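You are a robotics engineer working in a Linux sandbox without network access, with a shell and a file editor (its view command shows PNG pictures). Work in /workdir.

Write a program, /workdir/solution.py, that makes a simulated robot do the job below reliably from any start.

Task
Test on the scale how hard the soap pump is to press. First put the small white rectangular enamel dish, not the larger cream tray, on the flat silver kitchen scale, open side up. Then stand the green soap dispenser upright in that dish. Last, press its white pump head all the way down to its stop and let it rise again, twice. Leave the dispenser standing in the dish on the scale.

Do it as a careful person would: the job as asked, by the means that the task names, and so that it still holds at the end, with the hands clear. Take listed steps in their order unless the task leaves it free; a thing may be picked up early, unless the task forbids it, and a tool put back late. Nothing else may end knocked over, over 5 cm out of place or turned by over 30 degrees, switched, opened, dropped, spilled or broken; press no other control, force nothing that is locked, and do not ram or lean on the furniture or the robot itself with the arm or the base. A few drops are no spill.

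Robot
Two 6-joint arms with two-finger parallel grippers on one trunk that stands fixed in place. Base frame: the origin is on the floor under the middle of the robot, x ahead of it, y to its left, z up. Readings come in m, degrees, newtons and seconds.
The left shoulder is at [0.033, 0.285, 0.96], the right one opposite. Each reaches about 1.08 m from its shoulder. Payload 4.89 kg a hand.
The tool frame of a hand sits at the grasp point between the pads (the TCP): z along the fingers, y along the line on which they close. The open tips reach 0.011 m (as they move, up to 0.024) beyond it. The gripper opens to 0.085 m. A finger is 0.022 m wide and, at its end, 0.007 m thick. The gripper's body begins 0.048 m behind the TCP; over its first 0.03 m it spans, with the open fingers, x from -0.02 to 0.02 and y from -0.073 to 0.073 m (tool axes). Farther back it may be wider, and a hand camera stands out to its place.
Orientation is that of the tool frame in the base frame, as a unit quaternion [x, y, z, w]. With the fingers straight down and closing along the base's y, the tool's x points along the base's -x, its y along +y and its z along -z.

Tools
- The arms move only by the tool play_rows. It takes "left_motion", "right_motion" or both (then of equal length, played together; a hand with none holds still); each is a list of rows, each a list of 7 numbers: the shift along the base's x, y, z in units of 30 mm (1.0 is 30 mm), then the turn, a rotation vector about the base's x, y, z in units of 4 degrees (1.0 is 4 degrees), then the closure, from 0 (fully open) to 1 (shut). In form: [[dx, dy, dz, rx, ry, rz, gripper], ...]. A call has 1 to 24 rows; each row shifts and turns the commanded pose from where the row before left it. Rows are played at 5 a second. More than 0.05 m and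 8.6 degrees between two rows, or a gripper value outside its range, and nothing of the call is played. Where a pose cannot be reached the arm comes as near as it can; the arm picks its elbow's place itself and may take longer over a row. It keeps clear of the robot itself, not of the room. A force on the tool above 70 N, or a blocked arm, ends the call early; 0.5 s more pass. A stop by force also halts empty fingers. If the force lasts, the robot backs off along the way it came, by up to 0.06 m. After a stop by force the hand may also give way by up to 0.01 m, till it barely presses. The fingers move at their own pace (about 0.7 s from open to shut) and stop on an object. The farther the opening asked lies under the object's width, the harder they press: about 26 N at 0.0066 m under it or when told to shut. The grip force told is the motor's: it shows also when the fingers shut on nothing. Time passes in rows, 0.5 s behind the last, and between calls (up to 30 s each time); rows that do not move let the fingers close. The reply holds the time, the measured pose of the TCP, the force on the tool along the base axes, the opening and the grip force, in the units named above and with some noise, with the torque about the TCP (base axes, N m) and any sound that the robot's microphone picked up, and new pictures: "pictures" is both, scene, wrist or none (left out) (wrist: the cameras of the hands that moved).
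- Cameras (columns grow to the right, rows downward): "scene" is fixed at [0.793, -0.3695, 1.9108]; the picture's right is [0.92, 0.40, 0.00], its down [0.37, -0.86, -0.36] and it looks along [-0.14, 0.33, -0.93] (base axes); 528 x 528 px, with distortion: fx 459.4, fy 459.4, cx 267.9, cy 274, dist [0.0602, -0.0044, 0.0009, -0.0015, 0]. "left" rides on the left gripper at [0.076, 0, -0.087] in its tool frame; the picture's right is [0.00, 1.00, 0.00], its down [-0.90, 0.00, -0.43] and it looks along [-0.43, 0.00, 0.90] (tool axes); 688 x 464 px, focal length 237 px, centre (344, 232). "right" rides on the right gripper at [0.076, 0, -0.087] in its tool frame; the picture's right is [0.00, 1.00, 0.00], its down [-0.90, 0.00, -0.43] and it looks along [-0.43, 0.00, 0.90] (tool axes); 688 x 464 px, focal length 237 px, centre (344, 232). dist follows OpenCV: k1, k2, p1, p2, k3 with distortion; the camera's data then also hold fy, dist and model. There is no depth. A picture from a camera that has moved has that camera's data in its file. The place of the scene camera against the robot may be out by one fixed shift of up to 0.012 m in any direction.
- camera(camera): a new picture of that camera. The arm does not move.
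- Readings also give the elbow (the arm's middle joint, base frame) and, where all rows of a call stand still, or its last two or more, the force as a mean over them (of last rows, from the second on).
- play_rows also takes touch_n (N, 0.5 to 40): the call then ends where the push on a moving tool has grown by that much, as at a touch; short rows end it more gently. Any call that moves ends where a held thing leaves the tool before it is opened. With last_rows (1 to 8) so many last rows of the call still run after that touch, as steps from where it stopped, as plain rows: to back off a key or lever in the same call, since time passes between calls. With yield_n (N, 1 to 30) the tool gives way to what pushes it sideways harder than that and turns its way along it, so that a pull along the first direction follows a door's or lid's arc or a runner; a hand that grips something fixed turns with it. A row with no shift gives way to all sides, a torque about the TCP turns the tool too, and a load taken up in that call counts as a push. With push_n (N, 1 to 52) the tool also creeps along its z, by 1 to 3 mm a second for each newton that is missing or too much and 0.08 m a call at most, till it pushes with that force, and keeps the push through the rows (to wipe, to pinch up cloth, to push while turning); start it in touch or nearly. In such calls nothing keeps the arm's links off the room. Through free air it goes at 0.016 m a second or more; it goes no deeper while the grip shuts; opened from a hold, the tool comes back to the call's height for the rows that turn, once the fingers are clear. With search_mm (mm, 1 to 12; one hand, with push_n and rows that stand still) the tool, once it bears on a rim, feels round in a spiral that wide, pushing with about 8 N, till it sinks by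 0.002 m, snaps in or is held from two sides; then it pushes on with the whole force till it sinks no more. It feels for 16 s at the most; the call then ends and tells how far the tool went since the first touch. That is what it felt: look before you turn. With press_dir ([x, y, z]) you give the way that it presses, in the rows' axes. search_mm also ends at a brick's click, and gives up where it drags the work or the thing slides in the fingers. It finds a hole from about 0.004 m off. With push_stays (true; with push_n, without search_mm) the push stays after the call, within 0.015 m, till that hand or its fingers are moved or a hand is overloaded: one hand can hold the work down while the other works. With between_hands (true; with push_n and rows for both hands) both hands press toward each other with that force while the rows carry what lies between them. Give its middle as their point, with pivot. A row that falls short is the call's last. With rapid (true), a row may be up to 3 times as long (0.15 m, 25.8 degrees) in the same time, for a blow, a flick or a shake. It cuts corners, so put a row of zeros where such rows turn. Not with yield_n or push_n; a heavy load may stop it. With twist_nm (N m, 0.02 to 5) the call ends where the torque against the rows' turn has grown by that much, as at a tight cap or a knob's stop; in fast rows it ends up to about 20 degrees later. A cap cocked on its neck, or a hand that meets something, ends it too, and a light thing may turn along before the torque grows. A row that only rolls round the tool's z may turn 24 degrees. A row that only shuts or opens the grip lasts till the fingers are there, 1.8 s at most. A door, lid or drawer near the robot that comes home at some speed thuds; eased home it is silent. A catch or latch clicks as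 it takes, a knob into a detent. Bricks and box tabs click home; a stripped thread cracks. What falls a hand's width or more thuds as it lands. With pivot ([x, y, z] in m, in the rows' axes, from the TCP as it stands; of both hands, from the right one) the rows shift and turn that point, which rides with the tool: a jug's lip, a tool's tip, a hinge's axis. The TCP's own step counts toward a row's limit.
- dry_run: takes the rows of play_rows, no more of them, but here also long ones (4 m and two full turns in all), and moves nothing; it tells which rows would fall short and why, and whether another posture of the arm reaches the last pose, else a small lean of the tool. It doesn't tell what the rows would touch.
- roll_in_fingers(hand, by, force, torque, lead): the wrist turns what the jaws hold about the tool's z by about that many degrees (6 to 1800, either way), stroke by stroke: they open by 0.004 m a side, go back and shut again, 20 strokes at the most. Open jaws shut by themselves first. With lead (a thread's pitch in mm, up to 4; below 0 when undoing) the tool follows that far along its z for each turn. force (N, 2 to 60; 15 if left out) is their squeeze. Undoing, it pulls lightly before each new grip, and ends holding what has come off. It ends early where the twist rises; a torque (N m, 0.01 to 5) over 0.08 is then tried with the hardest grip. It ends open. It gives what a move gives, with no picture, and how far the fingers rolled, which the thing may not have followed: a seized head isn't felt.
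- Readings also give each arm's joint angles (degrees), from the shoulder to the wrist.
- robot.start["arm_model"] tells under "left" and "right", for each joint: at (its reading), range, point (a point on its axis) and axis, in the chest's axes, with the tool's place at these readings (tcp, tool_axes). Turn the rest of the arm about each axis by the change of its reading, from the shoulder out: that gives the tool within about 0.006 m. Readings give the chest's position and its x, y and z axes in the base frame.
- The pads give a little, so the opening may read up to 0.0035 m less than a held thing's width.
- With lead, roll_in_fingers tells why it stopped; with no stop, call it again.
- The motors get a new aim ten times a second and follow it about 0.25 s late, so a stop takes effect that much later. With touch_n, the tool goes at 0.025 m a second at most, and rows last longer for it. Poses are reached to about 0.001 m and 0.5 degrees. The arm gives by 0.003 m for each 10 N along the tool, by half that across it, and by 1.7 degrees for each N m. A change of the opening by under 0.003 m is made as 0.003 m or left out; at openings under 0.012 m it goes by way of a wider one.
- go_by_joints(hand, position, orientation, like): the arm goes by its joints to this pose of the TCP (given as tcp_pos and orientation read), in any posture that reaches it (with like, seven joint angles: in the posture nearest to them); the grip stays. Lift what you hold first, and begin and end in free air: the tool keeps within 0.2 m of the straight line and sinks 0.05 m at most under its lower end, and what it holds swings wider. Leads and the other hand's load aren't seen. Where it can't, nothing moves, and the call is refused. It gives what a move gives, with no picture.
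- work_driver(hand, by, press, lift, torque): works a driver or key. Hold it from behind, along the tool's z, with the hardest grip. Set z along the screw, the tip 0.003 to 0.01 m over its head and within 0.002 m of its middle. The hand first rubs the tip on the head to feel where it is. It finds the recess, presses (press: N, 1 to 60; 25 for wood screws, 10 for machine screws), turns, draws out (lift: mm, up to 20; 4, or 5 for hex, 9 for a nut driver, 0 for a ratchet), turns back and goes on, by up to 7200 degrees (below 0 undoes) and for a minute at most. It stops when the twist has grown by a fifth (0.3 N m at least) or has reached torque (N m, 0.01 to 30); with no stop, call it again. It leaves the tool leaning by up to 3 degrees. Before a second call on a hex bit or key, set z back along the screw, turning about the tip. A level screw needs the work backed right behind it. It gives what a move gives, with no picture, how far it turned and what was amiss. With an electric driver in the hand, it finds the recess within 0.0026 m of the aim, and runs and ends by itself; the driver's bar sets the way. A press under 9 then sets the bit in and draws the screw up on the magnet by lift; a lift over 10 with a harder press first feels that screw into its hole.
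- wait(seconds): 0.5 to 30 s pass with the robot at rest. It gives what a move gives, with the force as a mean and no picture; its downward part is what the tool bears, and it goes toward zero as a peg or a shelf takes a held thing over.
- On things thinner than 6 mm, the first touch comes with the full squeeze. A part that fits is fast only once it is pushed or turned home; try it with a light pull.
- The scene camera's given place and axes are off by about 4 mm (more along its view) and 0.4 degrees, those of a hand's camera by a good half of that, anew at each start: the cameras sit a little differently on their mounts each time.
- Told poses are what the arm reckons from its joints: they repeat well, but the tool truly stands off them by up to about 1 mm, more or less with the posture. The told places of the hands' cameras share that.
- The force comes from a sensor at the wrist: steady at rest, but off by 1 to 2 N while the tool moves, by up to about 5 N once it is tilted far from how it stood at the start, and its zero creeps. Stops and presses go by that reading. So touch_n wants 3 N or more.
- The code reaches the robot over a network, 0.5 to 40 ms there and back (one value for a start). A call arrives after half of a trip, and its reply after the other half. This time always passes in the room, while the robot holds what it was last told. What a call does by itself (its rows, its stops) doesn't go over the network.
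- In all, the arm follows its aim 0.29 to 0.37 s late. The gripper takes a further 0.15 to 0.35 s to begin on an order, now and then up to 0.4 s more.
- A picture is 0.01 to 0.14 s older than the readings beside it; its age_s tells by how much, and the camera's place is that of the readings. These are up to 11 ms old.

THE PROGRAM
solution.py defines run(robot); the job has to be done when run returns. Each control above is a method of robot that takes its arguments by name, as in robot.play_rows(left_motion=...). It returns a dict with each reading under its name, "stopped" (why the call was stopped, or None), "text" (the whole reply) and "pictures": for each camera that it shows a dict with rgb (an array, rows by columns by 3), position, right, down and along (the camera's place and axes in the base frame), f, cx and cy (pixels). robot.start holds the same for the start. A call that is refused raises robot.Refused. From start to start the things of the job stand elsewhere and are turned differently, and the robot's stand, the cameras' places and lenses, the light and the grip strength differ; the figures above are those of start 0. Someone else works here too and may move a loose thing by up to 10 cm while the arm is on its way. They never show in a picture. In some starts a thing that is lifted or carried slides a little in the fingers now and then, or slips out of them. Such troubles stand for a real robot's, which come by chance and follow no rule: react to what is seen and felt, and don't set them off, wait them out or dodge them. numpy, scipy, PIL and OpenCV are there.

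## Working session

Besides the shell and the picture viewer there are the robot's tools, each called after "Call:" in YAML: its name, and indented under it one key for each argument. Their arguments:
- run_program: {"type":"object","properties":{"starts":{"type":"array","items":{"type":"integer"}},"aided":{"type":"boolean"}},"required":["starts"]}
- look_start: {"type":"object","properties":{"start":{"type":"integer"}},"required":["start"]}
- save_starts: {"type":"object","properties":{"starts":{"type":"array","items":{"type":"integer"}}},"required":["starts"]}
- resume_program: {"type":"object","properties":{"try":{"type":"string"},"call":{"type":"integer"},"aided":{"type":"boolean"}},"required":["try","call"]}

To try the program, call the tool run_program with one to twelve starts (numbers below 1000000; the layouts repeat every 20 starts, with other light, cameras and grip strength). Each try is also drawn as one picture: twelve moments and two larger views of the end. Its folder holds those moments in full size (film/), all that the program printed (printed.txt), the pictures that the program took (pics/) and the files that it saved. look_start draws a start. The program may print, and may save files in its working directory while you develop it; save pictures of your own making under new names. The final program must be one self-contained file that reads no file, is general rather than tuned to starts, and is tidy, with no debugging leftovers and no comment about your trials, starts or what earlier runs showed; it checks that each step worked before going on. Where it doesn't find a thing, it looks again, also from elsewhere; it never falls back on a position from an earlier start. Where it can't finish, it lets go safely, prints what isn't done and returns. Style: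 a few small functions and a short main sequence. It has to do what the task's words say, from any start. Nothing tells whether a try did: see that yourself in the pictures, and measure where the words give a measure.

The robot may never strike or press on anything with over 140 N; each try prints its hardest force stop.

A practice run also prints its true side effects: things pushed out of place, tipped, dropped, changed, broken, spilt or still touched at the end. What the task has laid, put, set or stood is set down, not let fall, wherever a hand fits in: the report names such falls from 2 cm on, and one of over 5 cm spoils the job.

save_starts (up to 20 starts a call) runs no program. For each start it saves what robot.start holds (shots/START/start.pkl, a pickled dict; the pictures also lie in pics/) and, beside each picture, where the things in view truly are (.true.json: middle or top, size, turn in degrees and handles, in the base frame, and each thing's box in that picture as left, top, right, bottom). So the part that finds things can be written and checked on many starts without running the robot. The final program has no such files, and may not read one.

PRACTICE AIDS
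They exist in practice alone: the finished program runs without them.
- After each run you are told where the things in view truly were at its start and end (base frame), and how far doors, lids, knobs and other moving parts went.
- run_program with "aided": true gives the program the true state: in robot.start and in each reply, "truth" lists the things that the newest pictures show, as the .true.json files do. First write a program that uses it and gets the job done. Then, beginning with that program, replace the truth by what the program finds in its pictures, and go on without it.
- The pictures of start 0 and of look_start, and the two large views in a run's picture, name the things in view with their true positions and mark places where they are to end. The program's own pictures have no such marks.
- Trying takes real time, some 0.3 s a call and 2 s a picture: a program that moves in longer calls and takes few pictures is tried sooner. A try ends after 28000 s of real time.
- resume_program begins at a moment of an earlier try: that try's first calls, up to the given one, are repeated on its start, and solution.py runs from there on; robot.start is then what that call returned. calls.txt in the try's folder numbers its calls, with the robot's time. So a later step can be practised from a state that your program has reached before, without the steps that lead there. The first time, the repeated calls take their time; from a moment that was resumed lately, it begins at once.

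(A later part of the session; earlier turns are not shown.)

```bash
cd /workdir; cat dev/core.py
```

```text
"""Put the enamel dish on the scale, stand the soap dispenser in it and press its pump twice.

The right hand moves the dish by one wall; the left hand moves the dispenser by its collar and
presses the pump. Things are found by fitting their shapes to the pictures. Units: m, degrees, N.
"""
from collections import namedtuple
from itertools import product

import cv2
import numpy as np
from scipy.optimize import least_squares, minimize
from scipy.spatial.transform import Rotation as Rot

UP = np.array([0.0, 0.0, 1.0])
COUNTER = 0.85
SCALE_TOP = COUNTER + 0.018
DISH_HEIGHT = 0.046
DISH_FLOOR = SCALE_TOP + 0.003
COLLAR, HEAD_TOP = 0.1275, 0.165  # above the dispenser's foot
TIP_REACH = 0.024  # of the shut fingers, beyond the TCP
LIFT = 0.04  # of a thing carried over a bare top
SAG = 0.05  # how much lower a carried thing may come to hang by sliding in the fingers
OVER_RIM = SCALE_TOP + DISH_HEIGHT + SAG
OVER_CUPS = COUNTER + 0.13 + SAG
LOOK_HEIGHT = COUNTER + 0.24
WORK_AREA = ((0.35, 1.10), (-0.65, 0.65))
SLIDE, LEVEL, ANY = [0, 1, 5], [0, 1, 2, 5], range(6)  # what a fit may change of x, y, z and the turns about them
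VIVID = 0.22  # the greenness of the dispenser, at the least
ATTEMPTS = 8

Pose = namedtuple("Pose", "pos rot score")


class Setback(Exception):
    """A step did not work out; the job goes on from what is seen then."""


def require(condition, trouble):
    if not condition:
        raise Setback(trouble)


# ---------------------------------------------------------------- geometry

def turn(yaw):
    return Rot.from_euler("z", yaw, degrees=True)


def grip_rot(yaw=0, pitch=0, roll=0):
    """The fingers down, the wrist leaning back by pitch and to the right by roll, all turned by yaw."""
    return Rot.from_euler("yxz", [180 - pitch, roll, yaw], degrees=True)


def heading(thing):
    """The direction of a thing's long side, from -90 to 90 degrees."""
    x, y, _ = thing.rot.apply([1, 0, 0])
    return (np.degrees(np.arctan2(y, x)) + 90) % 180 - 90


def tilt(thing):
    return np.degrees(np.arccos(min(thing.rot.apply(UP)[2], 1)))


def apart(a, b):
    return np.hypot(*np.subtract(a[:2], b[:2]))


def at_height(pos, z):
    return np.array([pos[0], pos[1], z])


def project(view, points):
    """The pixels at which a camera sees points of the base frame."""
    d = points - view["position"]
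    depth = np.maximum(d @ view["along"], 1e-3)
    x, y = d @ view["right"] / depth, d @ view["down"] / depth
    k1, k2, p1, p2, k3 = view.get("dist", np.zeros(5))
    r2 = np.minimum(x * x + y * y, 2.0)
    gain = 1 + r2 * (k1 + r2 * (k2 + r2 * k3))
    u = x * gain + 2 * p1 * x * y + p2 * (r2 + 2 * x * x)
    v = y * gain + 2 * p2 * x * y + p1 * (r2 + 2 * y * y)
    return np.stack([view["cx"] + view["f"] * u, view["cy"] + view.get("fy", view["f"]) * v], -1)


def ray(view, pixel):
    """The line of sight through a pixel, scaled to a depth of 1."""
    lens = np.array([[view["f"], 0, view["cx"]], [0, view.get("fy", view["f"]), view["cy"]], [0, 0, 1]])
    flat = cv2.undistortPoints(np.float64([[pixel]]), lens, np.float64(view.get("dist", np.zeros(5))))
    return np.r_[flat.ravel(), 1] @ np.array([view["right"], view["down"], view["along"]])


def sample(view, points):
    """The colours that a camera sees at a grid of points, and whether the dispenser or the picture's end hides them."""
    pixels = np.float32(project(view, points))
    seen = cv2.remap(view["smooth"], pixels, None, cv2.INTER_LINEAR, borderMode=cv2.BORDER_REPLICATE)
    return seen[..., :3], seen[..., 3], ((pixels > 2) & (pixels < np.subtract(view["rgb"].shape[1::-1], 3))).all(2)


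def prepare(view):
    """Add how green each pixel is, free of the colour cast, and a smooth picture whose fourth channel marks green."""
    rgb = cv2.GaussianBlur(np.float32(view["rgb"]), (0, 0), 0.7)
    grey = rgb[(rgb.max(2) > 70) & (rgb.max(2) < 245)]
    red, green, blue = np.moveaxis(rgb / np.median(grey / grey.mean(1, keepdims=True), axis=0), 2, 0)
    green = np.float32((green - np.maximum(red, blue)) / (green + 25))
    return dict(view, green=green, smooth=np.dstack([rgb, cv2.dilate(np.float32(green > VIVID), np.ones((9, 9)))]))


# ---------------------------------------------------------------- seeing the dish and the scale

def outline(length, width, radius, centre=(0, 0), step=0.003, shade=0):
    """Rows of (point, outward normal, shade) round a rounded rectangle; shade is 1 if it is brighter inside."""
    angles = np.radians(np.arange(0.5, 361))
    normal = np.c_[np.cos(angles), np.sin(angles)]
    ring = centre + np.sign(normal) * [length / 2 - radius, width / 2 - radius] + radius * normal
    way = np.r_[0, np.cumsum(np.linalg.norm(np.diff(ring, axis=0), axis=1))]
    x, y, nx, ny = (np.interp(np.arange(0, way[-1], step), way, c) for c in (*ring.T, *normal.T))
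    return np.c_[x, y, 0 * x, nx, ny, 0 * x, np.full_like(x, shade)]


def four_sides(*outlines):
    rows = np.vstack(outlines)
    quarter = np.round(np.arctan2(rows[:, 4], rows[:, 3]) / (np.pi / 2)) % 4
    return [rows[quarter == k] for k in range(4)]


Shape = namedtuple("Shape", "name parts height yaws min_score")
DISH = Shape("dish", four_sides(outline(0.186, 0.128, 0.026, step=0.004, shade=1),  # both edges of its bright rim
                                outline(0.171, 0.113, 0.018, step=0.004, shade=-1)), COUNTER + 0.058, 180, 0.6)
TRAY = Shape("tray", [outline(0.228, 0.196, 0.027, shade=1)], COUNTER + 0.047, 180, 0.62)
SCALE = Shape("scale", [outline(0.22, 0.17, 0.02, (-0.018, 0), 0.005),  # body, display, tare button
                        outline(0.024, 0.06, 0.001, (-0.104, 0), 0.002),
                        outline(0.018, 0.018, 0.009, (-0.104, -0.055), 0.001, shade=-1)], SCALE_TOP, 360, 0.62)


def edge_plan(view, plane, size, cell):
    """A grid on a plane over the work area, and the edges seen there as complex numbers of twice their angle."""
    xs, ys = (np.arange(max(low - c, -size), min(high - c, size), cell) for c, (low, high) in zip(plane.pos, WORK_AREA))
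    grid = plane.pos + np.stack(np.broadcast_arrays(xs[:, None], ys[None], 0), -1) @ plane.rot.as_matrix().T
    plan, hidden, inside = sample(view, grid)
    plan = cv2.GaussianBlur(plan, (0, 0), 0.6)
    slope = (cv2.Sobel(plan, -1, 0, 1) + 1j * cv2.Sobel(plan, -1, 1, 0)) / 8
    return grid, inside * (1 - hidden) * (slope ** 2).sum(2) / ((abs(slope) ** 2).sum(2) + 27)


def rough_poses(view, shape, plane, size, cell=0.003):
    """The poses in a plane at which a shape's outlines best match the picture's edges."""
    model = np.vstack(shape.parts)
    grid, edges = edge_plan(view, plane, size, cell)
    half = int(np.linalg.norm(model[:, :2], axis=1).max() / cell) + 1
    top, top_yaw = np.full(edges.shape, -1.0), np.zeros(edges.shape)
    for yaw in range(0, shape.yaws, 3):
        i, j, _ = np.round(turn(yaw).apply(model[:, :3]) / cell).astype(int).T + half
        nx, ny, _ = turn(yaw).apply(model[:, 3:6]).T
        kernel = np.zeros((2 * half + 1, 2 * half + 1), np.complex64)
        np.add.at(kernel, (i, j), (nx + 1j * ny) ** 2 / len(model))
        match = sum(cv2.filter2D(part(edges), -1, part(kernel), borderType=0) for part in (np.real, np.imag))
        top_yaw[match > top] = yaw
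        top = np.maximum(top, match)
    top -= 0.5 * cv2.GaussianBlur(abs(edges), (0, 0), 0.015 / cell)  # clutter matches anything
    for _ in range(6):
        i, j = np.unravel_index(top.argmax(), top.shape)
        yield Pose(grid[i, j], plane.rot * turn(top_yaw[i, j]), top[i, j])
        top[max(i - 3, 0):i + 4, max(j - 3, 0):j + 4] = -1


def nearest_edges(view, model, pos, rot, reach):
    """For each point of an outline: the clearest edge across it, a weight, and how well that bears the point out."""
    offsets = np.linspace(-reach - 0.001, reach + 0.001, int(reach / 0.000125) + 9)
    probes = pos + (model[:, None, :3] + offsets[:, None] * model[:, None, 3:6]) @ rot.as_matrix().T
    profile, hidden, inside = sample(view, probes)
    step, shade = profile[:, :-8] - profile[:, 8:], model[:, 6:]
    contrast = np.where(shade == 0, np.linalg.norm(step, axis=2) / 3 ** 0.5, np.maximum(shade * step.mean(2), 0))
    rows, pick = np.arange(len(model)), (contrast * np.exp(-(offsets[4:-4] / reach) ** 2 / 2)).argmax(1)
    strength, hidden = contrast[rows, pick] ** 2, hidden[:, len(offsets) // 2]
    weight = inside.all(1) * (1 - hidden) * strength / (strength + 9)
    return probes[rows, pick + 4], weight, weight * np.exp(-(offsets[pick + 4] / 0.002) ** 2) + 0.6 * hidden


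def fit_outline(views, shape, start, free):
    """Snap a shape to the edges near a pose; the score is the share of its outlines that is seen."""
    model, (pos, rot, _) = np.vstack(shape.parts), start
    eyes = np.array([[view["position"]] for view in views])

    def search(part, reach):
        return map(np.array, zip(*(nearest_edges(view, part, pos, rot, reach) for view in views)))

    def moved(step):
        full = step @ np.eye(6)[free]
        return pos + full[:3], Rot.from_rotvec(full[3:]) * rot

    def misfit(step):
        p, r = moved(step)
        eye, sight = (eyes - p) @ r.as_matrix(), (edges - eyes) @ r.as_matrix()
        hit = eye - sight * eye[..., 2:] / sight[..., 2:]
        return np.r_[(weight * ((hit - model[:, :3]) * model[:, 3:6]).sum(2)).ravel(), 0.003 * step]

    for reach in (0.008, 0.005, 0.003, 0.003):
        edges, weight, _ = search(model, reach)
        fit = least_squares(misfit, np.zeros(len(free)), loss="cauchy", f_scale=reach / 5, x_scale="jac", max_nfev=10)
        pos, rot = moved(fit.x)
    shares = [np.mean(support) for _, _, support in (search(part, 0.004) for part in shape.parts)]
    return Pose(pos, rot, np.prod(shares) ** (1 / len(shares)))


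def best(poses):
    return max(poses, key=lambda pose: pose.score)


def spot_outline(views, shape, near, free, size=0.26):
    """The pose of a shape that fits the pictures best round a place, if it lies about level at its usual height."""
    plane = Pose(at_height(near, shape.height), turn(0), 0)
    return best(fit_outline(views, shape, pose, free) for view in views for pose in rough_poses(view, shape, plane, size))


def spot_askew(views, shape, near):
    """The same for a shape that leans on something or lies on top of it."""
    leans = [(0, 0), (18, 0), (-18, 0), (35, 0), (-35, 0), (0, 18), (0, -18)]
    planes = [Pose(at_height(near, shape.height + rise), Rot.from_euler("xy", lean, degrees=True), 0)
              for rise in np.arange(-0.04, 0.13, 0.02) for lean in leans]
    rough = [next(rough_poses(views[0], shape, plane, 0.2, 0.004)) for plane in planes]
    return best(fit_outline(views, shape, pose, ANY) for pose in sorted(rough, key=lambda pose: -pose.score)[:25])


# ---------------------------------------------------------------- seeing the dispenser

def slab(*sections):
    """Points round oval sections, each given as (height, half length, half width)."""
    angles = np.radians(np.arange(0, 360, 15))
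    circle = np.c_[np.cos(angles), np.sin(angles)]
    rings = [np.sign(circle) * abs(circle) ** (1 if a == b else 0.8) * [a, b] for _, a, b in sections]
    return np.c_[np.vstack(rings), np.repeat([z for z, _, _ in sections], len(angles))]


MIN_PAINT_SCORE = 0.6
WHITE, LABEL, GREEN = range(3)
BODY, NECK, RING = (0.0395, 0.025), (0.0125, 0.0125), (0.0155, 0.0155)
HEAD = [[x, side * y, z] for x, y in ((0.011, 0.0105), (-0.012, 0.0105), (-0.04, 0.005))
        for side in (-1, 1) for z in (0.155, 0.166)]
PAINTS = [GREEN, LABEL, GREEN, GREEN, GREEN, WHITE, WHITE]
SOLIDS = np.stack([slab((0.002, 0.037, 0.023), (0.014, *BODY)), slab((0.014, *BODY), (0.069, *BODY)),
                   slab((0.069, *BODY), (0.078, *BODY)), slab((0.078, *BODY), (0.110, *NECK)),
                   slab((0.110, *NECK), (0.120, *NECK)), slab((0.120, *RING), (0.135, *RING)), np.tile(HEAD, (4, 1))])


def green_spots(view, near):
    """Places over the counter where something green of the dispenser's size is seen, the nearest first."""
    mask = view["green"] > VIVID
    drop = COUNTER + 0.06 - view["position"][2]
    bridge = int(0.035 * view["f"] / abs(drop))  # across the label
    count, labels = cv2.connectedComponents(cv2.dilate(np.uint8(mask), np.ones((bridge, bridge))))
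    spots = []
    for label in range(1, count):
        pixels = np.argwhere(mask & (labels == label))[:, ::-1]
        sight = ray(view, pixels.mean(0))
        depth = drop / sight[2]
        spot = view["position"] + depth * sight
        inside = all(low < c < high for c, (low, high) in zip(spot, WORK_AREA))
        if inside and depth > 0 and len(pixels) * (depth / view["f"]) ** 2 > 0.0008:
            spots.append(spot)
    return sorted(spots, key=lambda spot: apart(spot, near))


def painter(view, spot):
    """A function that paints the dispenser at a pose and scores that against the green seen round spot."""
    per_metre = view["f"] / ((spot - view["position"]) @ view["along"])
    zoom = min(2.0, 800 / per_metre)
    side = int(0.26 * per_metre * zoom)
    corner = project(view, spot) * zoom - side / 2
    green, level = (cv2.warpAffine(np.float32(image), np.c_[zoom * np.eye(2), -corner], (side, side))
                    for image in (view["green"], view["rgb"].max(2)))
    seen = np.clip((green - 0.04) / 0.08, 0, 1)
    blank = (1 - seen) * (level > 45)  # the black fingers may hide anything
    unpainted = seen * np.clip(green / VIVID, 0, 1)
    costs = {LABEL: 0.1 * blank - unpainted, GREEN: blank - unpainted}
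    missed, total = unpainted.sum(), max((green > VIVID).sum(), 1)

    def score(pos, rot):
        pixels = (project(view, pos + SOLIDS @ rot.as_matrix().T) * zoom - corner).clip(-999, 999)
        canvas = np.zeros((side, side), np.uint8)
        eye_level = (view["position"] - pos) @ rot.apply(UP)
        for k in np.argsort(-abs(SOLIDS[..., 2].mean(1) - eye_level)):
            cv2.fillConvexPoly(canvas, cv2.convexHull(np.int32(pixels[k] * 16)), PAINTS[k], shift=4)
        return 1 - (missed + sum(cost[canvas == paint].sum() for paint, cost in costs.items())) / total

    return score


def fit_paint(painters, pos, rot, free, stride, rounds):
    """Shift the dispenser, and turn it about its middle, till it best explains the pictures."""
    def moved(step):
        full = step @ np.diag([0.005, 0.005, 0.005, 0.1, 0.1, 0.15])[free]
        turned = Rot.from_rotvec(full[3:]) * rot
        return pos + full[:3] + 0.07 * (rot.apply(UP) - turned.apply(UP)), turned

    simplex = stride * np.eye(len(free) + 1, len(free), -1)
    fit = minimize(lambda step: -np.mean([score(*moved(step)) for score in painters]), simplex[0], method="Nelder-Mead",
                   options={"initial_simplex": simplex, "maxfev": rounds, "xatol": 0.04, "fatol": 0.002})
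    return Pose(*moved(fit.x), -fit.fun)


def refit_dispenser(views, bottle):
    """Refine the dispenser's pose; an upright one is held to the counter or the dish's floor."""
    painters = [painter(view, bottle.pos + 0.06 * bottle.rot.apply(UP)) for view in views]
< truncated lines 305-482 >
...:
    """Find the dish or the scale from close by, looking first at the given places and then all over."""
    for spot in first + search_spots(hand):
        for _ in range(3):
            views = hand.look_at(spot)
            thing = spot_outline(views, shape, spot, free)
            if thing.score < shape.min_score and free is ANY:
                thing = best([thing, spot_askew(views, shape, spot)])
            if apart(thing.pos, spot) < 0.05 or thing.score < shape.min_score - 0.1:
                break
            spot = thing.pos
        if thing.score > shape.min_score:
            return thing, views
    raise Setback(f"the {shape.name} was not found")


def find_scale(hand, known):
    """Find the scale; once the dish may hide it, it counts as unmoved unless it is seen elsewhere."""
    if known is None:
        return find_outline(hand, SCALE, LEVEL, [overview(hand, SCALE)])
    views = hand.look_at(known.pos)
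    seen = spot_outline(views, SCALE, known.pos, LEVEL)
    return seen if seen.score > SCALE.min_score else known, views


def find_dispenser(hand, near):
    """Find the dispenser from close by, looking first at the green that is nearest to a place and then all over."""
    for spot in green_spots(hand.picture("scene"), near)[:1] + [near] + search_spots(hand):
        for _ in range(3):
            views = hand.look_at(spot)
            spots = [found for view in views for found in green_spots(view, spot)[:1]]
            if len(spots) < 2:
                break
            if apart(spots[1], spot) < 0.07:
                bottle = spot_dispenser(views, spots)
                if bottle.score > MIN_PAINT_SCORE:
                    return bottle
            spot = spots[1]
    raise Setback("the dispenser was not found")


def check_unmoved(hand, shape, known):
    """Stop if what the hand carries its load to is clearly seen elsewhere than before."""
    seen = spot_outline([hand.picture()], shape, known.pos, LEVEL)
    require(seen.score < shape.min_score + 0.05 or apart(seen.pos, known.pos) < 0.015, f"the {shape.name} has moved")


def recheck_dispenser(hand, bottle):
    """Refine the dispenser's pose from where the hand is, and check that it is still there."""
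    seen = refit_dispenser([hand.picture()], bottle)
    require(seen.score > MIN_PAINT_SCORE and apart(seen.pos, bottle.pos) < 0.012, "the dispenser has moved")
    return seen


def on_scale(dish, scale):
    """Whether the dish stands squarely on the scale; in just that place a fainter outline will do."""
    level = tilt(dish) < 5 and abs(dish.pos[2] - SCALE_TOP - DISH_HEIGHT) < 0.012
    return level and apart(dish.pos, scale.pos) < 0.02 and dish.score > 0.7 * DISH.min_score


def in_dish(bottle, dish):
    along, across, _ = abs(dish.rot.inv().apply(bottle.pos - dish.pos))
    return along < 0.045 and across < 0.03 and tilt(bottle) < 1 and bottle.pos[2] > SCALE_TOP


def in_the_way(views, dish, scale):
    """Whether the dispenser stands where the dish or the hand on its wall has to go."""
    places = [scale.pos, scale.pos + [-0.03, 0.07, 0], dish.pos, dish.pos + [-0.03, 0.07, 0]]
    return any(apart(spot, place) < 0.1 for view in views for spot in green_spots(view, scale.pos) for place in places)


def check_dish(views, scale):
    """Check that the dish is on the scale; gives its pose."""
    dish = spot_outline(views, DISH, scale.pos, ANY)
    require(on_scale(dish, scale), "the dish is not seen squarely on the scale")
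    return dish


def check_stack(hand, scale):
    """Check that the dish is on the scale and the dispenser upright in it; gives the dispenser's pose."""
    views = hand.look_at(scale.pos)
    dish = check_dish(views, scale)
    spots = [found for view in views for found in green_spots(view, scale.pos)[:1]]
    bottle = len(spots) == 2 and spot_dispenser(views, spots)
    require(bottle and bottle.score > MIN_PAINT_SCORE and in_dish(bottle, dish), "the dispenser is not seen in the dish")
    return bottle


# ---------------------------------------------------------------- the dish

def wall_grip(dish, side):
    """The TCP's pose on the left (1) or right (-1) long wall of the dish, leaning as that wall does."""
    frame = dish.rot if dish.rot.apply([1, 0, 0])[0] > 0 else dish.rot * turn(180)
    return dish.pos + frame.apply([0, 0.054 * side, -0.013]), frame * grip_rot(0, 18, -10 * side)


def free_side(views, dish):
    """The wall of the dish to take: the higher one if it leans, else one that the tray leaves room at."""
    if tilt(dish) > 8:
        return max((1, -1), key=lambda side: wall_grip(dish, side)[0][2])
    tray = spot_outline(views, TRAY, dish.pos, LEVEL)
    room = turn(-heading(dish)).apply(tray.pos - dish.pos)[1]
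    return -1 if tray.score > TRAY.min_score and -0.06 < room < -0.01 else 1


def take_dish(hand, dish):
    """Look at the dish afresh and grip a wall, after a miss the other one; gives its pose and the side."""
    dish, views = find_outline(hand, DISH, ANY, [dish.pos])
    side = free_side(views, dish) * (-1) ** hand.misses
    pos, rot = wall_grip(dish, side)
    above = pos - 0.08 * rot.apply(UP)
    hand.closure = DISH_WALL.loose
    hand.move(above + 0.07 * UP, rot)
    hand.move(above, rot, 0.025, touch_n=6)
    seen = fit_outline([hand.picture()], DISH, dish, LEVEL)
    require(seen.score > 0.8 * DISH.min_score and apart(seen.pos, dish.pos) < 0.01, "the dish has moved")
    hand.take(DISH_WALL, pos, rot)
    return dish, side


def scale_grip(hand, scale, side, rise):
    """The TCP's pose with the dish on the scale, which is turned only as far as the arm's reach asks."""
    for twist in (0, 20, 40, 60):
        dish = Pose(at_height(scale.pos, SCALE_TOP + DISH_HEIGHT), turn(heading(scale) - hand.side * twist), 1)
        pos, rot = wall_grip(dish, side)
        if hand.reaches([(pos + (rise + 0.02) * UP, rot), (pos, rot)]):
            return pos, rot
    raise Setback("the scale is out of reach")


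def put_dish_on_scale(hand, dish, scale):
    """Gives the pose of the dish as it is then seen to stand on the scale."""
    dish, side = take_dish(hand, dish)
    rise = OVER_CUPS - SCALE_TOP if apart(dish.pos, scale.pos) > 0.12 else SAG
    goal, rot = scale_grip(hand, scale, side, rise)
    above = at_height(goal, max(goal[2] + rise, hand.pos[2] + LIFT))
    hand.go(at_height(hand.pos, above[2]), speed=0.06)
    if dish.pos[1] < scale.pos[1] - 0.13:
        hand.carry(above - [0.04, 0.13, 0], rot, 0.1)
        check_unmoved(hand, SCALE, scale)
    hand.carry(above, rot)
    hand.carry(goal + SAG * UP)
    hand.set_down(goal[2], leeway=SAG)
    return check_dish(hand.look_at(scale.pos), scale)


# ---------------------------------------------------------------- the dispenser

def upright_grips(bottle):
    """Ways to take the standing dispenser by its collar, across its nozzle and with the palm clear of its head."""
    for pitch, twist in [(0, 0)] + [(p, t) for p in (20, -20, 30, -30) for t in (0, 25, -25)]:
        rot, lean = grip_rot(heading(bottle) + twist, pitch), np.radians(abs(pitch))
        back = 0.0385 * np.cos(lean) + 0.04 * np.sin(lean) - 0.042
        yield [(bottle.pos + (COLLAR + lift) * UP - back * rot.apply(UP), rot) for lift in (0, LIFT)]


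def raising_grips(bottle):
    """Ways to take the fallen dispenser by its collar and raise it over its foot, with the wrist ending towards us."""
    x, y, _ = bottle.rot.apply(UP)
    way, lean = np.degrees(np.arctan2(y, x)), tilt(bottle)
    for pitch, start, end in product((55, 70, 85), (way, way - np.copysign(360, way)), (0, 45, -45)):
        stops = []
        for share in np.linspace(0, 1, 9):
            frame = Rot.from_euler("yz", [lean * (1 - share), np.interp(share, (0.25, 1), (start, end))], degrees=True)
            sink = BODY[1] * (np.sin(np.radians(lean)) - np.sin(np.radians(lean * (1 - share))))
            lift = np.interp(share, (0, 0.5, 1), (0, 0.005, SAG))
            foot = bottle.pos + turn(way).apply([0.04 * share, 0, lift - sink])
            rot = frame * grip_rot(0, max(pitch, lean - 35))
            stops.append((foot + COLLAR * frame.apply(UP) - 0.008 * rot.apply(UP), rot))
        if abs(start) < 215:
            yield stops


def take_dispenser(hand, bottle):
    """Grip the dispenser and lift it a little, upright; gives its pose in the tool's axes."""
    fallen = tilt(bottle) > 1
    for (pos, rot), *stops in (raising_grips if fallen else upright_grips)(bottle):
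        above = pos - 0.075 * rot.apply(UP)
        high = at_height(above, max(above[2] + 0.02, LOOK_HEIGHT - 0.02))
        approach = [(high, grip_rot(yaw)) for yaw in halfway_yaws(stops, rot)] + [(high, rot), (above, rot)]
        if hand.reaches(approach + [(pos, rot)] + stops):
            break
    else:
        raise Setback("the dispenser is out of reach")
    for stop in approach:
        hand.go(*stop, 0.12)
    shift = collar(recheck_dispenser(hand, bottle)) - collar(bottle)
    shift[2] = 0
    hand.take(BOTTLE_COLLAR, pos + shift, rot)
    for point, attitude in stops:
        (hand.carry if fallen else hand.go)(point + shift, attitude, 0.05, touch_n=15)
    require(hand.gap > BOTTLE_COLLAR.min_gap, "the dispenser slid in the fingers")
    return Pose(rot.inv().apply(bottle.pos - pos), rot.inv() * bottle.rot, 1)


def collar(bottle):
    return bottle.pos + COLLAR * bottle.rot.apply(UP)


def halfway_yaws(stops, rot):
    """The yaw through which the wrist has to wind to rot, if that is far, so that it can unwind along the stops."""
    closing = np.array([r.apply([0, 1, 0]) for r in [r for _, r in reversed(stops)] + [rot]])
    yaw = np.degrees(np.unwrap(np.arctan2(-closing[:, 0], closing[:, 1])))[-1]
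    return [yaw / 2] if abs(yaw) > 120 else []


def carry_over(hand, held, spot, rot):
    """Carry the held dispenser over a spot, higher than the dish's rim."""
    pos = at_height(spot, OVER_RIM) - rot.apply(held.pos)
    hand.way_back = []
    hand.go(at_height(hand.pos, pos[2]), speed=0.05)
    hand.carry(pos, rot)


def stand_on(hand, held, spot):
    """Look how the dispenser hangs in the fingers by now, bring it upright over spot and set it down."""
    foot, rot = hand.pos + hand.rot.apply(held.pos), hand.rot * held.rot
    height = hand.pos[2] - foot[2] + spot[2]
    painters = [painter(hand.picture(), foot + 0.06 * UP)]
    seen = best(fit_paint(painters, foot - sag * UP, rot, ANY, 1, 250) for sag in (0, SAG / 2))
    if seen.score > MIN_PAINT_SCORE and tilt(seen) < 20:
        level = Rot.from_rotvec(np.cross(seen.rot.apply(UP), UP))
        hand.carry(at_height(spot - level.apply(seen.pos - hand.pos), hand.pos[2]), level * hand.rot)
    hand.set_down(height, leeway=0.035)


def set_aside(hand, bottle, scale):
    """Stand the dispenser, upright or fallen as it is, on the counter to the left of the scale."""
    held, spot = take_dispenser(hand, bottle), at_height(scale.pos + [0, 0.22, 0], COUNTER)
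    carry_over(hand, held, spot, hand.rot)
    stand_on(hand, held, spot)
    hand.park()


def stand_in_dish(hand, bottle, dish):
    """Bring the standing dispenser near the dish, low over the counter, then lift it in."""
    held = take_dispenser(hand, bottle)
    rot = turn(heading(dish) - heading(bottle)) * hand.rot
    if apart(bottle.pos, dish.pos) > 0.21:
        near = dish.pos + (bottle.pos - dish.pos) * 0.19 / apart(bottle.pos, dish.pos)
        hand.go(at_height(near, COUNTER + LIFT) - rot.apply(held.pos), rot, 0.06)
        require(hand.gap > BOTTLE_COLLAR.min_gap, "the dispenser slid in the fingers")
    carry_over(hand, held, dish.pos, rot)
    check_unmoved(hand, DISH, dish)
    stand_on(hand, held, at_height(dish.pos, DISH_FLOOR))


def press_pump(hand, bottle):
    """One stroke with the shut fingertips, harder till the head sinks no more; gives the force that got it there."""
    hand.go(bottle.pos + (HEAD_TOP + TIP_REACH + 0.02) * UP, grip_rot(heading(bottle)))
    top = recheck_dispenser(hand, bottle).pos + (HEAD_TOP + TIP_REACH) * UP
    hand.grip(1.0)
    hand.go(top + 0.006 * UP)
    idle, depth = hand.push, 0.0
    require(hand.move(top - 0.008 * UP, speed=0.01, touch_n=3), "the fingertips missed the pump head")
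    for force in range(12, 40, 4):
        hand.stay(8, push_n=force)
        before, depth = depth, top[2] - hand.pos[2]
        if depth > 0.01 and depth - before < 0.0004:
            break
    at_stop = 0.01 < depth < 0.02 and depth - before < 0.0004
    nearly_up = hand.pos + 0.011 * UP
    for _ in range(2):
        hand.move(nearly_up, speed=0.02)
    followed = hand.push > idle + 1
    hand.move(top + 0.02 * UP, speed=0.04)
    require(at_stop and followed, "the pump head did not make a full stroke")
    return force - 4


# ---------------------------------------------------------------- the job

def dish_step(left, right, scale, views):
    """Get the dish onto the scale unless the pictures show it there, moving the dispenser out of the way first."""
    right.park()
    dish = spot_outline(views, DISH, scale.pos, ANY)
    if on_scale(dish, scale):
        return dish
    dish, _ = find_outline(right, DISH, ANY, [overview(right, DISH), scale.pos])
    if in_the_way(views, dish, scale):
        right.park()
        set_aside(left, find_dispenser(left, scale.pos), scale)
    hand, other = (left, right) if dish.pos[1] > scale.pos[1] + 0.03 else (right, left)
    other.park()
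    dish = put_dish_on_scale(hand, dish, scale)
    right.park()
    return dish


def dispenser_step(hand, dish, scale):
    """Get the dispenser to stand in the dish unless it does; gives its pose."""
    bottle = find_dispenser(hand, dish.pos)
    if tilt(bottle) > 1:
        set_aside(hand, bottle, scale)
        raise Setback("the dispenser had fallen over and was stood up again")
    if not in_dish(bottle, dish):
        stand_in_dish(hand, bottle, dish)
    return check_stack(hand, scale)


def run(robot):
    left, right = Hand(robot, "left"), Hand(robot, "right")
    scale, forces = None, []
    for _ in range(ATTEMPTS):
        try:
            step = "putting the dish on the scale"
            left.park()
            right.park()
            scale, views = find_scale(right, scale)
            dish = dish_step(left, right, scale, views)
            step = "standing the dispenser in the dish"
            bottle = dispenser_step(left, dish, scale)
            while len(forces) < 2:
                step = f"stroke {len(forces) + 1} of the pump"
                forces.append(press_pump(left, bottle))
            step = "the last check"
            check_stack(left, scale)
            left.park()
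            print(f"Done. The pump reached its stop at no more than {max(forces)} N.")
            return
        except (Setback, robot.Refused) as trouble:
            print(f"Setback in {step}: {trouble}.")
            withdraw(left)
            withdraw(right)
    print(f"Not done: {step}, and all that follows it.")
```

```bash
cd /workdir; ls; ls dev; ls runs | tail -20; cat dev/build.sh dev/wrap.py dev/inject.py dev/cfg.py dev/data.py dev/ov.py
```

```text
dev
pics
runs
shots
solution.py
start0
a.png
b.png
bench.py
bench2.py
build.sh
cam.py
cfg.py
core.py
core_v3.py
core_v4.py
data.py
held.py
inject.py
kin.py
lib.py
m_left_0.png
m_left_12.png
m_left_16.png
m_left_4.png
m_left_8.png
m_right_0.png
m_right_12.png
m_right_16.png
m_right_4.png
m_right_8.png
m_scene_0.png
m_scene_12.png
m_scene_18.png
m_scene_6.png
mont.py
ov.py
pairs.pkl
pairs.py
summ.py
t1.py
t10.py
t11.py
t12.py
t13.py
t14.py
t15.py
t16.py
t17.py
t18.py
t19.py
t2.py
t3.py
t4.py
t5.py
t6.py
t7.py
t8.py
t9.py
tile.py
truth.py
vis.py
vis2.py
wrap.py
015_start16
015_start19
015_start21
016_start28
016_start29
016_start30
016_start31
016_start32
016_start33
016_start34
016_start35
017_start36
017_start37
017_start38
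017_start39
018_start40
018_start41
018_start42
018_start43
018_start44
#!/bin/sh
cd /workdir/dev; cat core.py wrap.py "$@" > ../solution.py


# ======================================================== development wrapper
import pickle as _pk, time as _t, traceback as _tb
_LOG = open('log.txt', 'w')
_T = {}
def log(*a): print(*a, file=_LOG, flush=True)
def _mm(v): return np.round(np.asarray(v) * 1000).astype(int).tolist()
class Rec:
    def __init__(s, robot):
        s._r = robot; s.start = robot.start; s.Refused = robot.Refused; s.n = 0; s.note(robot.start)
    def note(s, r):
        for t in r.get('truth', []): _T[t['name']] = t
    def __getattr__(s, a):
        f = getattr(s._r, a)
        def g(*x, **k):
            r = f(*x, **k); s.n += 1; s.note(r)
            for c, p in (r.get('pictures') or {}).items():
                q = dict(p); q['png'] = cv2.imencode('.png', q.pop('rgb'))[1]; q['cam'] = c
                q['reply'] = {k: v for k, v in r.items() if k != 'pictures'}
                _pk.dump(q, open(f'rec_{s.n:03d}_{c}.pkl', 'wb'))
                b, d = _T.get('soap dispenser', {}), _T.get('white enamel dish', {})
                log(f'{s.n:3d} pic {c}', 'B', b.get('centre'), b.get('yaw'), b.get('tilt'), 'D', d.get('centre'), d.get('yaw'), d.get('tilt'))
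            if a == 'play_rows':
                h = 'left' if 'left_motion' in k else 'right'
                o = {x: y for x, y in k.items() if 'motion' not in x and x != 'pictures'}
                snd = [v for x, v in r.items() if 'sound' in x or 'heard' in x]
                log(f'{s.n:3d} {r["time_s"]:.0f}s {h[0]}', _mm(r[h + '_tcp_pos']), 'F', r[h + '_ft_force'], 'g', r[h + '_finger_gap'], o or '', (r['stopped'] or '')[:90], snd or '')
            if a == 'dry_run': log(f'{s.n:3d} dry', r['text'][:110])
            return r
        return g
def _err(name, p):
    t = _T.get({'dish': 'white enamel dish', 'scale': 'kitchen scale pan', 'bottle': 'soap dispenser'}.get(name))
    o = f'{name} {_mm(p.pos)} h{heading(p):.0f} t{tilt(p):.0f} s{p.score:.2f}'
    if t:
        c = p.pos + p.rot.apply(UP) * {'dish': -0.023, 'scale': 0, 'bottle': 0.0685}[name]
        y = t['yaw'] + (0 if name == 'bottle' else 90)
        o += f' ERR {_mm(c - t.get("centre", t.get("top")))} y{(heading(p) - y + 90) % 180 - 90:.0f} tt{t.get("tilt")}'
    return o
def _spy(fn, name, depth=[0]):
    f = globals()[fn]
    def g(*a, **k):
        depth[0] += 1
        try: p = f(*a, **k)
        finally: depth[0] -= 1
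        if not depth[0]: log('     ', fn, _err(name or a[1].name, p))
        return p
    globals()[fn] = g
for _f, _n in (('spot_outline', None), ('spot_askew', None), ('fit_outline', None), ('spot_dispenser', 'bottle'), ('refit_dispenser', 'bottle')): _spy(_f, _n)
_req = require
def require(c, t):
    if not c: log('!!!!', t)
    _req(c, t)
_run = run
def run(robot):
    t0 = _t.process_time()
    try: _main(Rec(robot))
    except Exception: log(_tb.format_exc()); raise
    log('cpu', _t.process_time() - t0)
_main = _run
_fp = fit_paint
_so = stand_on
def stand_on(hand, held, spot):
    global best
    b0 = best
    def b(p):
        r = b0(p); log('      in-hand', _err('bottle', r)); return r
    best = b
    try: return _so(hand, held, spot)
    finally: best = b0

# ---- fault injection (development only): open the fingers in the middle of a carry
import hashlib as _h
_go = Hand.go
_state = {'n': 0, 'done': False}
def _plan(robot):
    b = [t for t in robot.start['truth'] if t['name'] == 'soap dispenser'][0]
    return np.random.default_rng(int(_h.md5(repr((b['centre'], robot.start['left_tcp_pos'], SEED)).encode()).hexdigest()[:8], 16))
def go(self, pos, rot=None, speed=0.2, **o):
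    if self.holds and not _state['done'] and self.load.name == TARGET and apart(pos, self.pos) > 0.1 and pos[2] > 1.03:
        _state['n'] += 1
        if _state['n'] <= SKIP: return _go(self, pos, rot, speed, **o)
        _state['done'] = True
        rng = _plan(self.robot); share = rng.uniform(*SHARE)
        (shift, swing), = self.steps([(pos, self.rot if rot is None else rot)])
        n = min(20, int(np.linalg.norm(shift) * 5 / speed) + 1); k = int(share * n)
        rows = self.motion([(shift / n, swing / n)] * (k + 3))[self.name + '_motion']
        for r in rows[k:]: r[6] = self.load.loose
        log('INJECT drop at share', round(share, 2))
        self.reply = self.robot.play_rows(**{self.name + '_motion': rows}, pictures='none')
        self.stay(4)
        require(self.holds, 'injected slip')
    return _go(self, pos, rot, speed, **o)
Hand.go = go
TARGET,SHARE,SEED,SKIP='dish',(0.0,0.9),3,0
import glob,pickle,cv2,numpy as np,json
from truth import truth
from core import prepare
def rec(f):
    q=pickle.load(open(f,'rb'));q['rgb']=cv2.imdecode(q.pop('png'),1);q['file']=f
    q['truth']={t['name']:t for t in q['reply'].get('truth',[])};return prepare(q)
def recs(pat,cam='*'):
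    for f in sorted(glob.glob(f'/workdir/runs/{pat}/rec_*_{cam}.pkl')): yield rec(f)
def shots(cam):
    for i in range(20):
        q=dict(pickle.load(open(f'/workdir/shots/{i}/start.pkl','rb'))['pictures'][cam]);q['truth']=truth(i);q['file']=f'shot{i}/{cam}';q['cam']=cam;yield prepare(q)
from core import *;from data import *
def draw(q,shape=None,p=None,zoom=1,im=None,col=(0,0,255)):
    im=cv2.resize(q['rgb'][...,::-1].copy(),None,fx=zoom,fy=zoom,interpolation=cv2.INTER_CUBIC) if im is None else im
    if shape is not None:
        for u in (project(q,p.pos+p.rot.apply(np.vstack(shape.parts)[:,:3]))+0.5)*zoom-0.5: cv2.circle(im,tuple(np.int32(np.round(u))),1,col,-1)
    elif p is not None:
        for s in SOLIDS: cv2.polylines(im,[cv2.convexHull(np.int32((project(q,p.pos+p.rot.apply(s))+0.5)*zoom))],True,col,1)
    return im
```

```bash
cd /workdir; sed -n 300,486p dev/core.py
```

```text
def refit_dispenser(views, bottle):
    """Refine the dispenser's pose; an upright one is held to the counter or the dish's floor."""
    painters = [painter(view, bottle.pos + 0.06 * bottle.rot.apply(UP)) for view in views]
    if tilt(bottle) > 12:
        return fit_paint(painters, bottle.pos, bottle.rot, ANY, 0.7, 250)
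    floor = min((COUNTER, DISH_FLOOR), key=lambda z: abs(z - bottle.pos[2]))
    foot = at_height(bottle.pos + 0.07 * bottle.rot.apply(UP), floor)
    return best(fit_paint(painters, foot, turn(heading(bottle) + flip), SLIDE, 1, 100) for flip in (0, 180))


def spot_dispenser(views, spots):
    """The dispenser's pose, standing or fallen, from pictures that show green towards these spots."""
    sights = [spot - view["position"] for view, spot in zip(views, spots)]
    across = [np.eye(3) - np.outer(sight, sight) / (sight @ sight) for sight in sights]
    middle = np.linalg.lstsq(np.vstack(across), np.hstack([a @ s for a, s in zip(across, spots)]), rcond=None)[0]
    middle[2] = np.clip(middle[2], COUNTER + 0.025, COUNTER + 0.1)
    painters = [painter(view, middle) for view in views]
    turns = [Rot.from_euler("xz", [lean, yaw], degrees=True) for lean in (0, 90) for yaw in range(0, 360, 45)]
    fits = [fit_paint(painters, middle - 0.06 * rot.apply(UP), rot, LEVEL, 2, 60) for rot in turns]
    fits = [fit_paint(painters, pos, rot, ANY, 1.5, 250) for pos, rot, _ in sorted(fits, key=lambda fit: -fit.score)[:4]]
    return refit_dispenser(views, best(fits))


# ---------------------------------------------------------------- the arms

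Load = namedtuple("Load", "name loose min_gap max_gap")  # loose: a closure that leaves it free
DISH_WALL = Load("dish", 0.6, 0.0012, 0.0055)
BOTTLE_COLLAR = Load("dispenser", 0.3, 0.027, 0.036)


class Hand:
    """One arm with its gripper and camera."""

    def __init__(self, robot, name):
        self.robot, self.name, self.reply = robot, name, robot.start
        self.side = 1 if name == "left" else -1
        self.closure = 0.0
        self.load = None  # what it has taken
        self.taken_at = 0.0  # the TCP's height then
        self.way_back = []  # the poses that lead back to where the load can be set down
        self.misses = 0  # failed grips in a row

    pos = property(lambda self: np.array(self.reply[self.name + "_tcp_pos"]))
    rot = property(lambda self: Rot.from_quat(self.reply[self.name + "_orientation"]))
    gap = property(lambda self: self.reply[self.name + "_finger_gap"])
    push = property(lambda self: self.reply[self.name + "_ft_force"][2])
    holds = property(lambda self: bool(self.load) and self.gap > DISH_WALL.min_gap)

    def steps(self, stops):
        """The shifts and turns that lead from here through the given (position, orientation) stops."""
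        stops = [(self.pos, self.rot), *stops]
        return [(q - p, (s * r.inv()).as_rotvec(degrees=True)) for (p, r), (q, s) in zip(stops, stops[1:])]

    def motion(self, steps):
        rows = [[*(shift / 0.03).tolist(), *(swing / 4).tolist(), self.closure] for shift, swing in steps]
        return {self.name + "_motion": rows}

    def reaches(self, stops):
        return "fall short" not in self.robot.dry_run(**self.motion(self.steps(stops)))["text"]

    def play(self, steps, **options):
        self.reply = self.robot.play_rows(**self.motion(steps), pictures="none", **options)
        return self.reply["stopped"]

    def stay(self, rows, **options):
        self.play(np.zeros((rows, 2, 3)), **options)

    def grip(self, closure):
        if closure != self.closure:
            self.closure = closure
            self.stay(4)

    def move(self, pos, rot=None, speed=0.2, **options):
        """Move straight, starting and ending softly; tells why the move was stopped, if it was."""
        (shift, swing), = self.steps([(pos, self.rot if rot is None else rot)])
        rows = max(np.linalg.norm(shift) * 5 / speed, np.linalg.norm(swing) / 7)
        pace = np.array([0.3, 0.7, *[1] * int(np.clip(rows - 1, 0, 19)), 0.7, 0.3, 0])
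        return self.play([(shift * share, swing * share) for share in pace / pace.sum()], **options)

    def go(self, pos, rot=None, speed=0.2, **options):
        """Move, and check that the hand got there with whatever it carries."""
        held = self.holds
        stopped = self.move(pos, rot, speed, **options)
        if held:
            require(self.holds, f"the {self.load.name} slipped out of the fingers")
        require(not stopped and np.linalg.norm(self.pos - pos) < 0.015, f"the {self.name} hand did not get through")

    def rise(self):
        if self.pos[2] < LOOK_HEIGHT - 0.015:
            self.move(at_height(self.pos, LOOK_HEIGHT), speed=0.1)
        self.closure = 0.0

    def picture(self, camera=None):
        camera = camera or self.name
        return prepare(self.robot.camera(camera=camera)["pictures"][camera])

    def look_at(self, spot):
        """Two pictures from over a spot, the open hand clear of the tap and of all that stands on the counter."""
        self.rise()
        views = []
        for aside in sorted((-0.04, 0.04), key=lambda aside: abs(spot[1] + aside - self.pos[1])):
            pos = np.clip(spot[:2], (0.465, -0.37), (0.845, 0.5)) + [-0.045, aside]
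            require(not self.move(at_height(pos, LOOK_HEIGHT), grip_rot(0, 15)), f"the {self.name} hand met something")
            views.append(self.picture())
        return views

    def park(self):
        pos = np.array([0.4, 0.4 * self.side, COUNTER + 0.37])
        if np.linalg.norm(self.pos - pos) > 0.02:
            self.rise()
            self.move(pos, grip_rot())

    def take(self, load, pos, rot):
        """Feel the way in to a pose, shut the fingers and check what they hold."""
        self.misses += 1
        self.grip(load.loose)
        if not self.move(pos, rot, 0.025, touch_n=6) or np.linalg.norm(self.pos - pos) < 0.008:
            self.grip(1.0)
        if not (self.closure == 1 and load.min_gap < self.gap < load.max_gap):
            self.release(load)
            raise Setback(f"the fingers did not get the {load.name}")
        self.load, self.taken_at, self.way_back, self.misses = load, pos[2], [], 0

    def carry(self, pos, rot=None, speed=0.06, **options):
        """Go on with the load to where it could not be set down, and remember the way."""
        self.way_back.append((self.pos, self.rot))
        self.go(pos, rot, speed, **options)

    def set_down(self, height, leeway):
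        """Lower the load till its weight is borne, as it should be with the TCP at this height, and let go."""
        borne, lowest, touched = self.push + 2.2, height - 0.012, None
        for _ in range(40):
            if self.push > borne or self.pos[2] < lowest + 0.001 or not self.holds:
                break
            if touched:
                self.move(self.pos - 0.0015 * UP)
            else:
                touched = self.move(at_height(self.pos, max(self.pos[2] - 0.04, lowest)), speed=0.01, touch_n=3)
        require(self.holds, f"the {self.load.name} slipped out of the fingers")
        leeway += 0.035 * (self.gap < self.load.min_gap)  # the dispenser then hangs by its head
        require(self.push > borne and self.pos[2] < height + leeway, f"the {self.load.name} did not come to rest")
        self.release(self.load)

    def release(self, load):
        self.load = None
        self.grip(load.loose)
        self.move(self.pos - 0.06 * self.rot.apply(UP), speed=0.06)


def withdraw(hand):
    """Take back and set down what the hand still holds, and get the hand clear."""
    if hand.load:
        hand.stay(3)
    try:
        if hand.holds:
            for pos, rot in reversed(hand.way_back):
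                hand.go(pos, rot, 0.06, touch_n=15)
            hand.go(hand.pos + 0.005 * UP)
            hand.set_down(hand.taken_at - 0.02, leeway=np.inf)
    except (Setback, hand.robot.Refused) as trouble:
        print(f"Setback on the way back: {trouble}.")
    if hand.holds:
        hand.move(at_height(hand.pos, COUNTER + TIP_REACH), speed=0.025, touch_n=4)
        hand.release(hand.load)
    hand.load = None
    hand.park()


# ---------------------------------------------------------------- finding things

def search_spots(hand):
    """Places over the hand's part of the counter from which to look for something."""
    return [np.array([x, hand.side * y, COUNTER]) for y in (0.3, 0.1, -0.08) for x in (0.6, 0.8)]


def overview(hand, shape):
    """Where the scene camera suggests that a shape is."""
    return spot_outline([hand.picture("scene")], shape, np.mean(WORK_AREA, axis=1), SLIDE, size=1).pos


def find_outline(hand, shape, free, first):
    """Find the dish or the scale from close by, looking first at the given places and then all over."""
    for spot in first + search_spots(hand):
        for _ in range(3):
            views = hand.look_at(spot)
            thing = spot_outline(views, shape, spot, free)
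```

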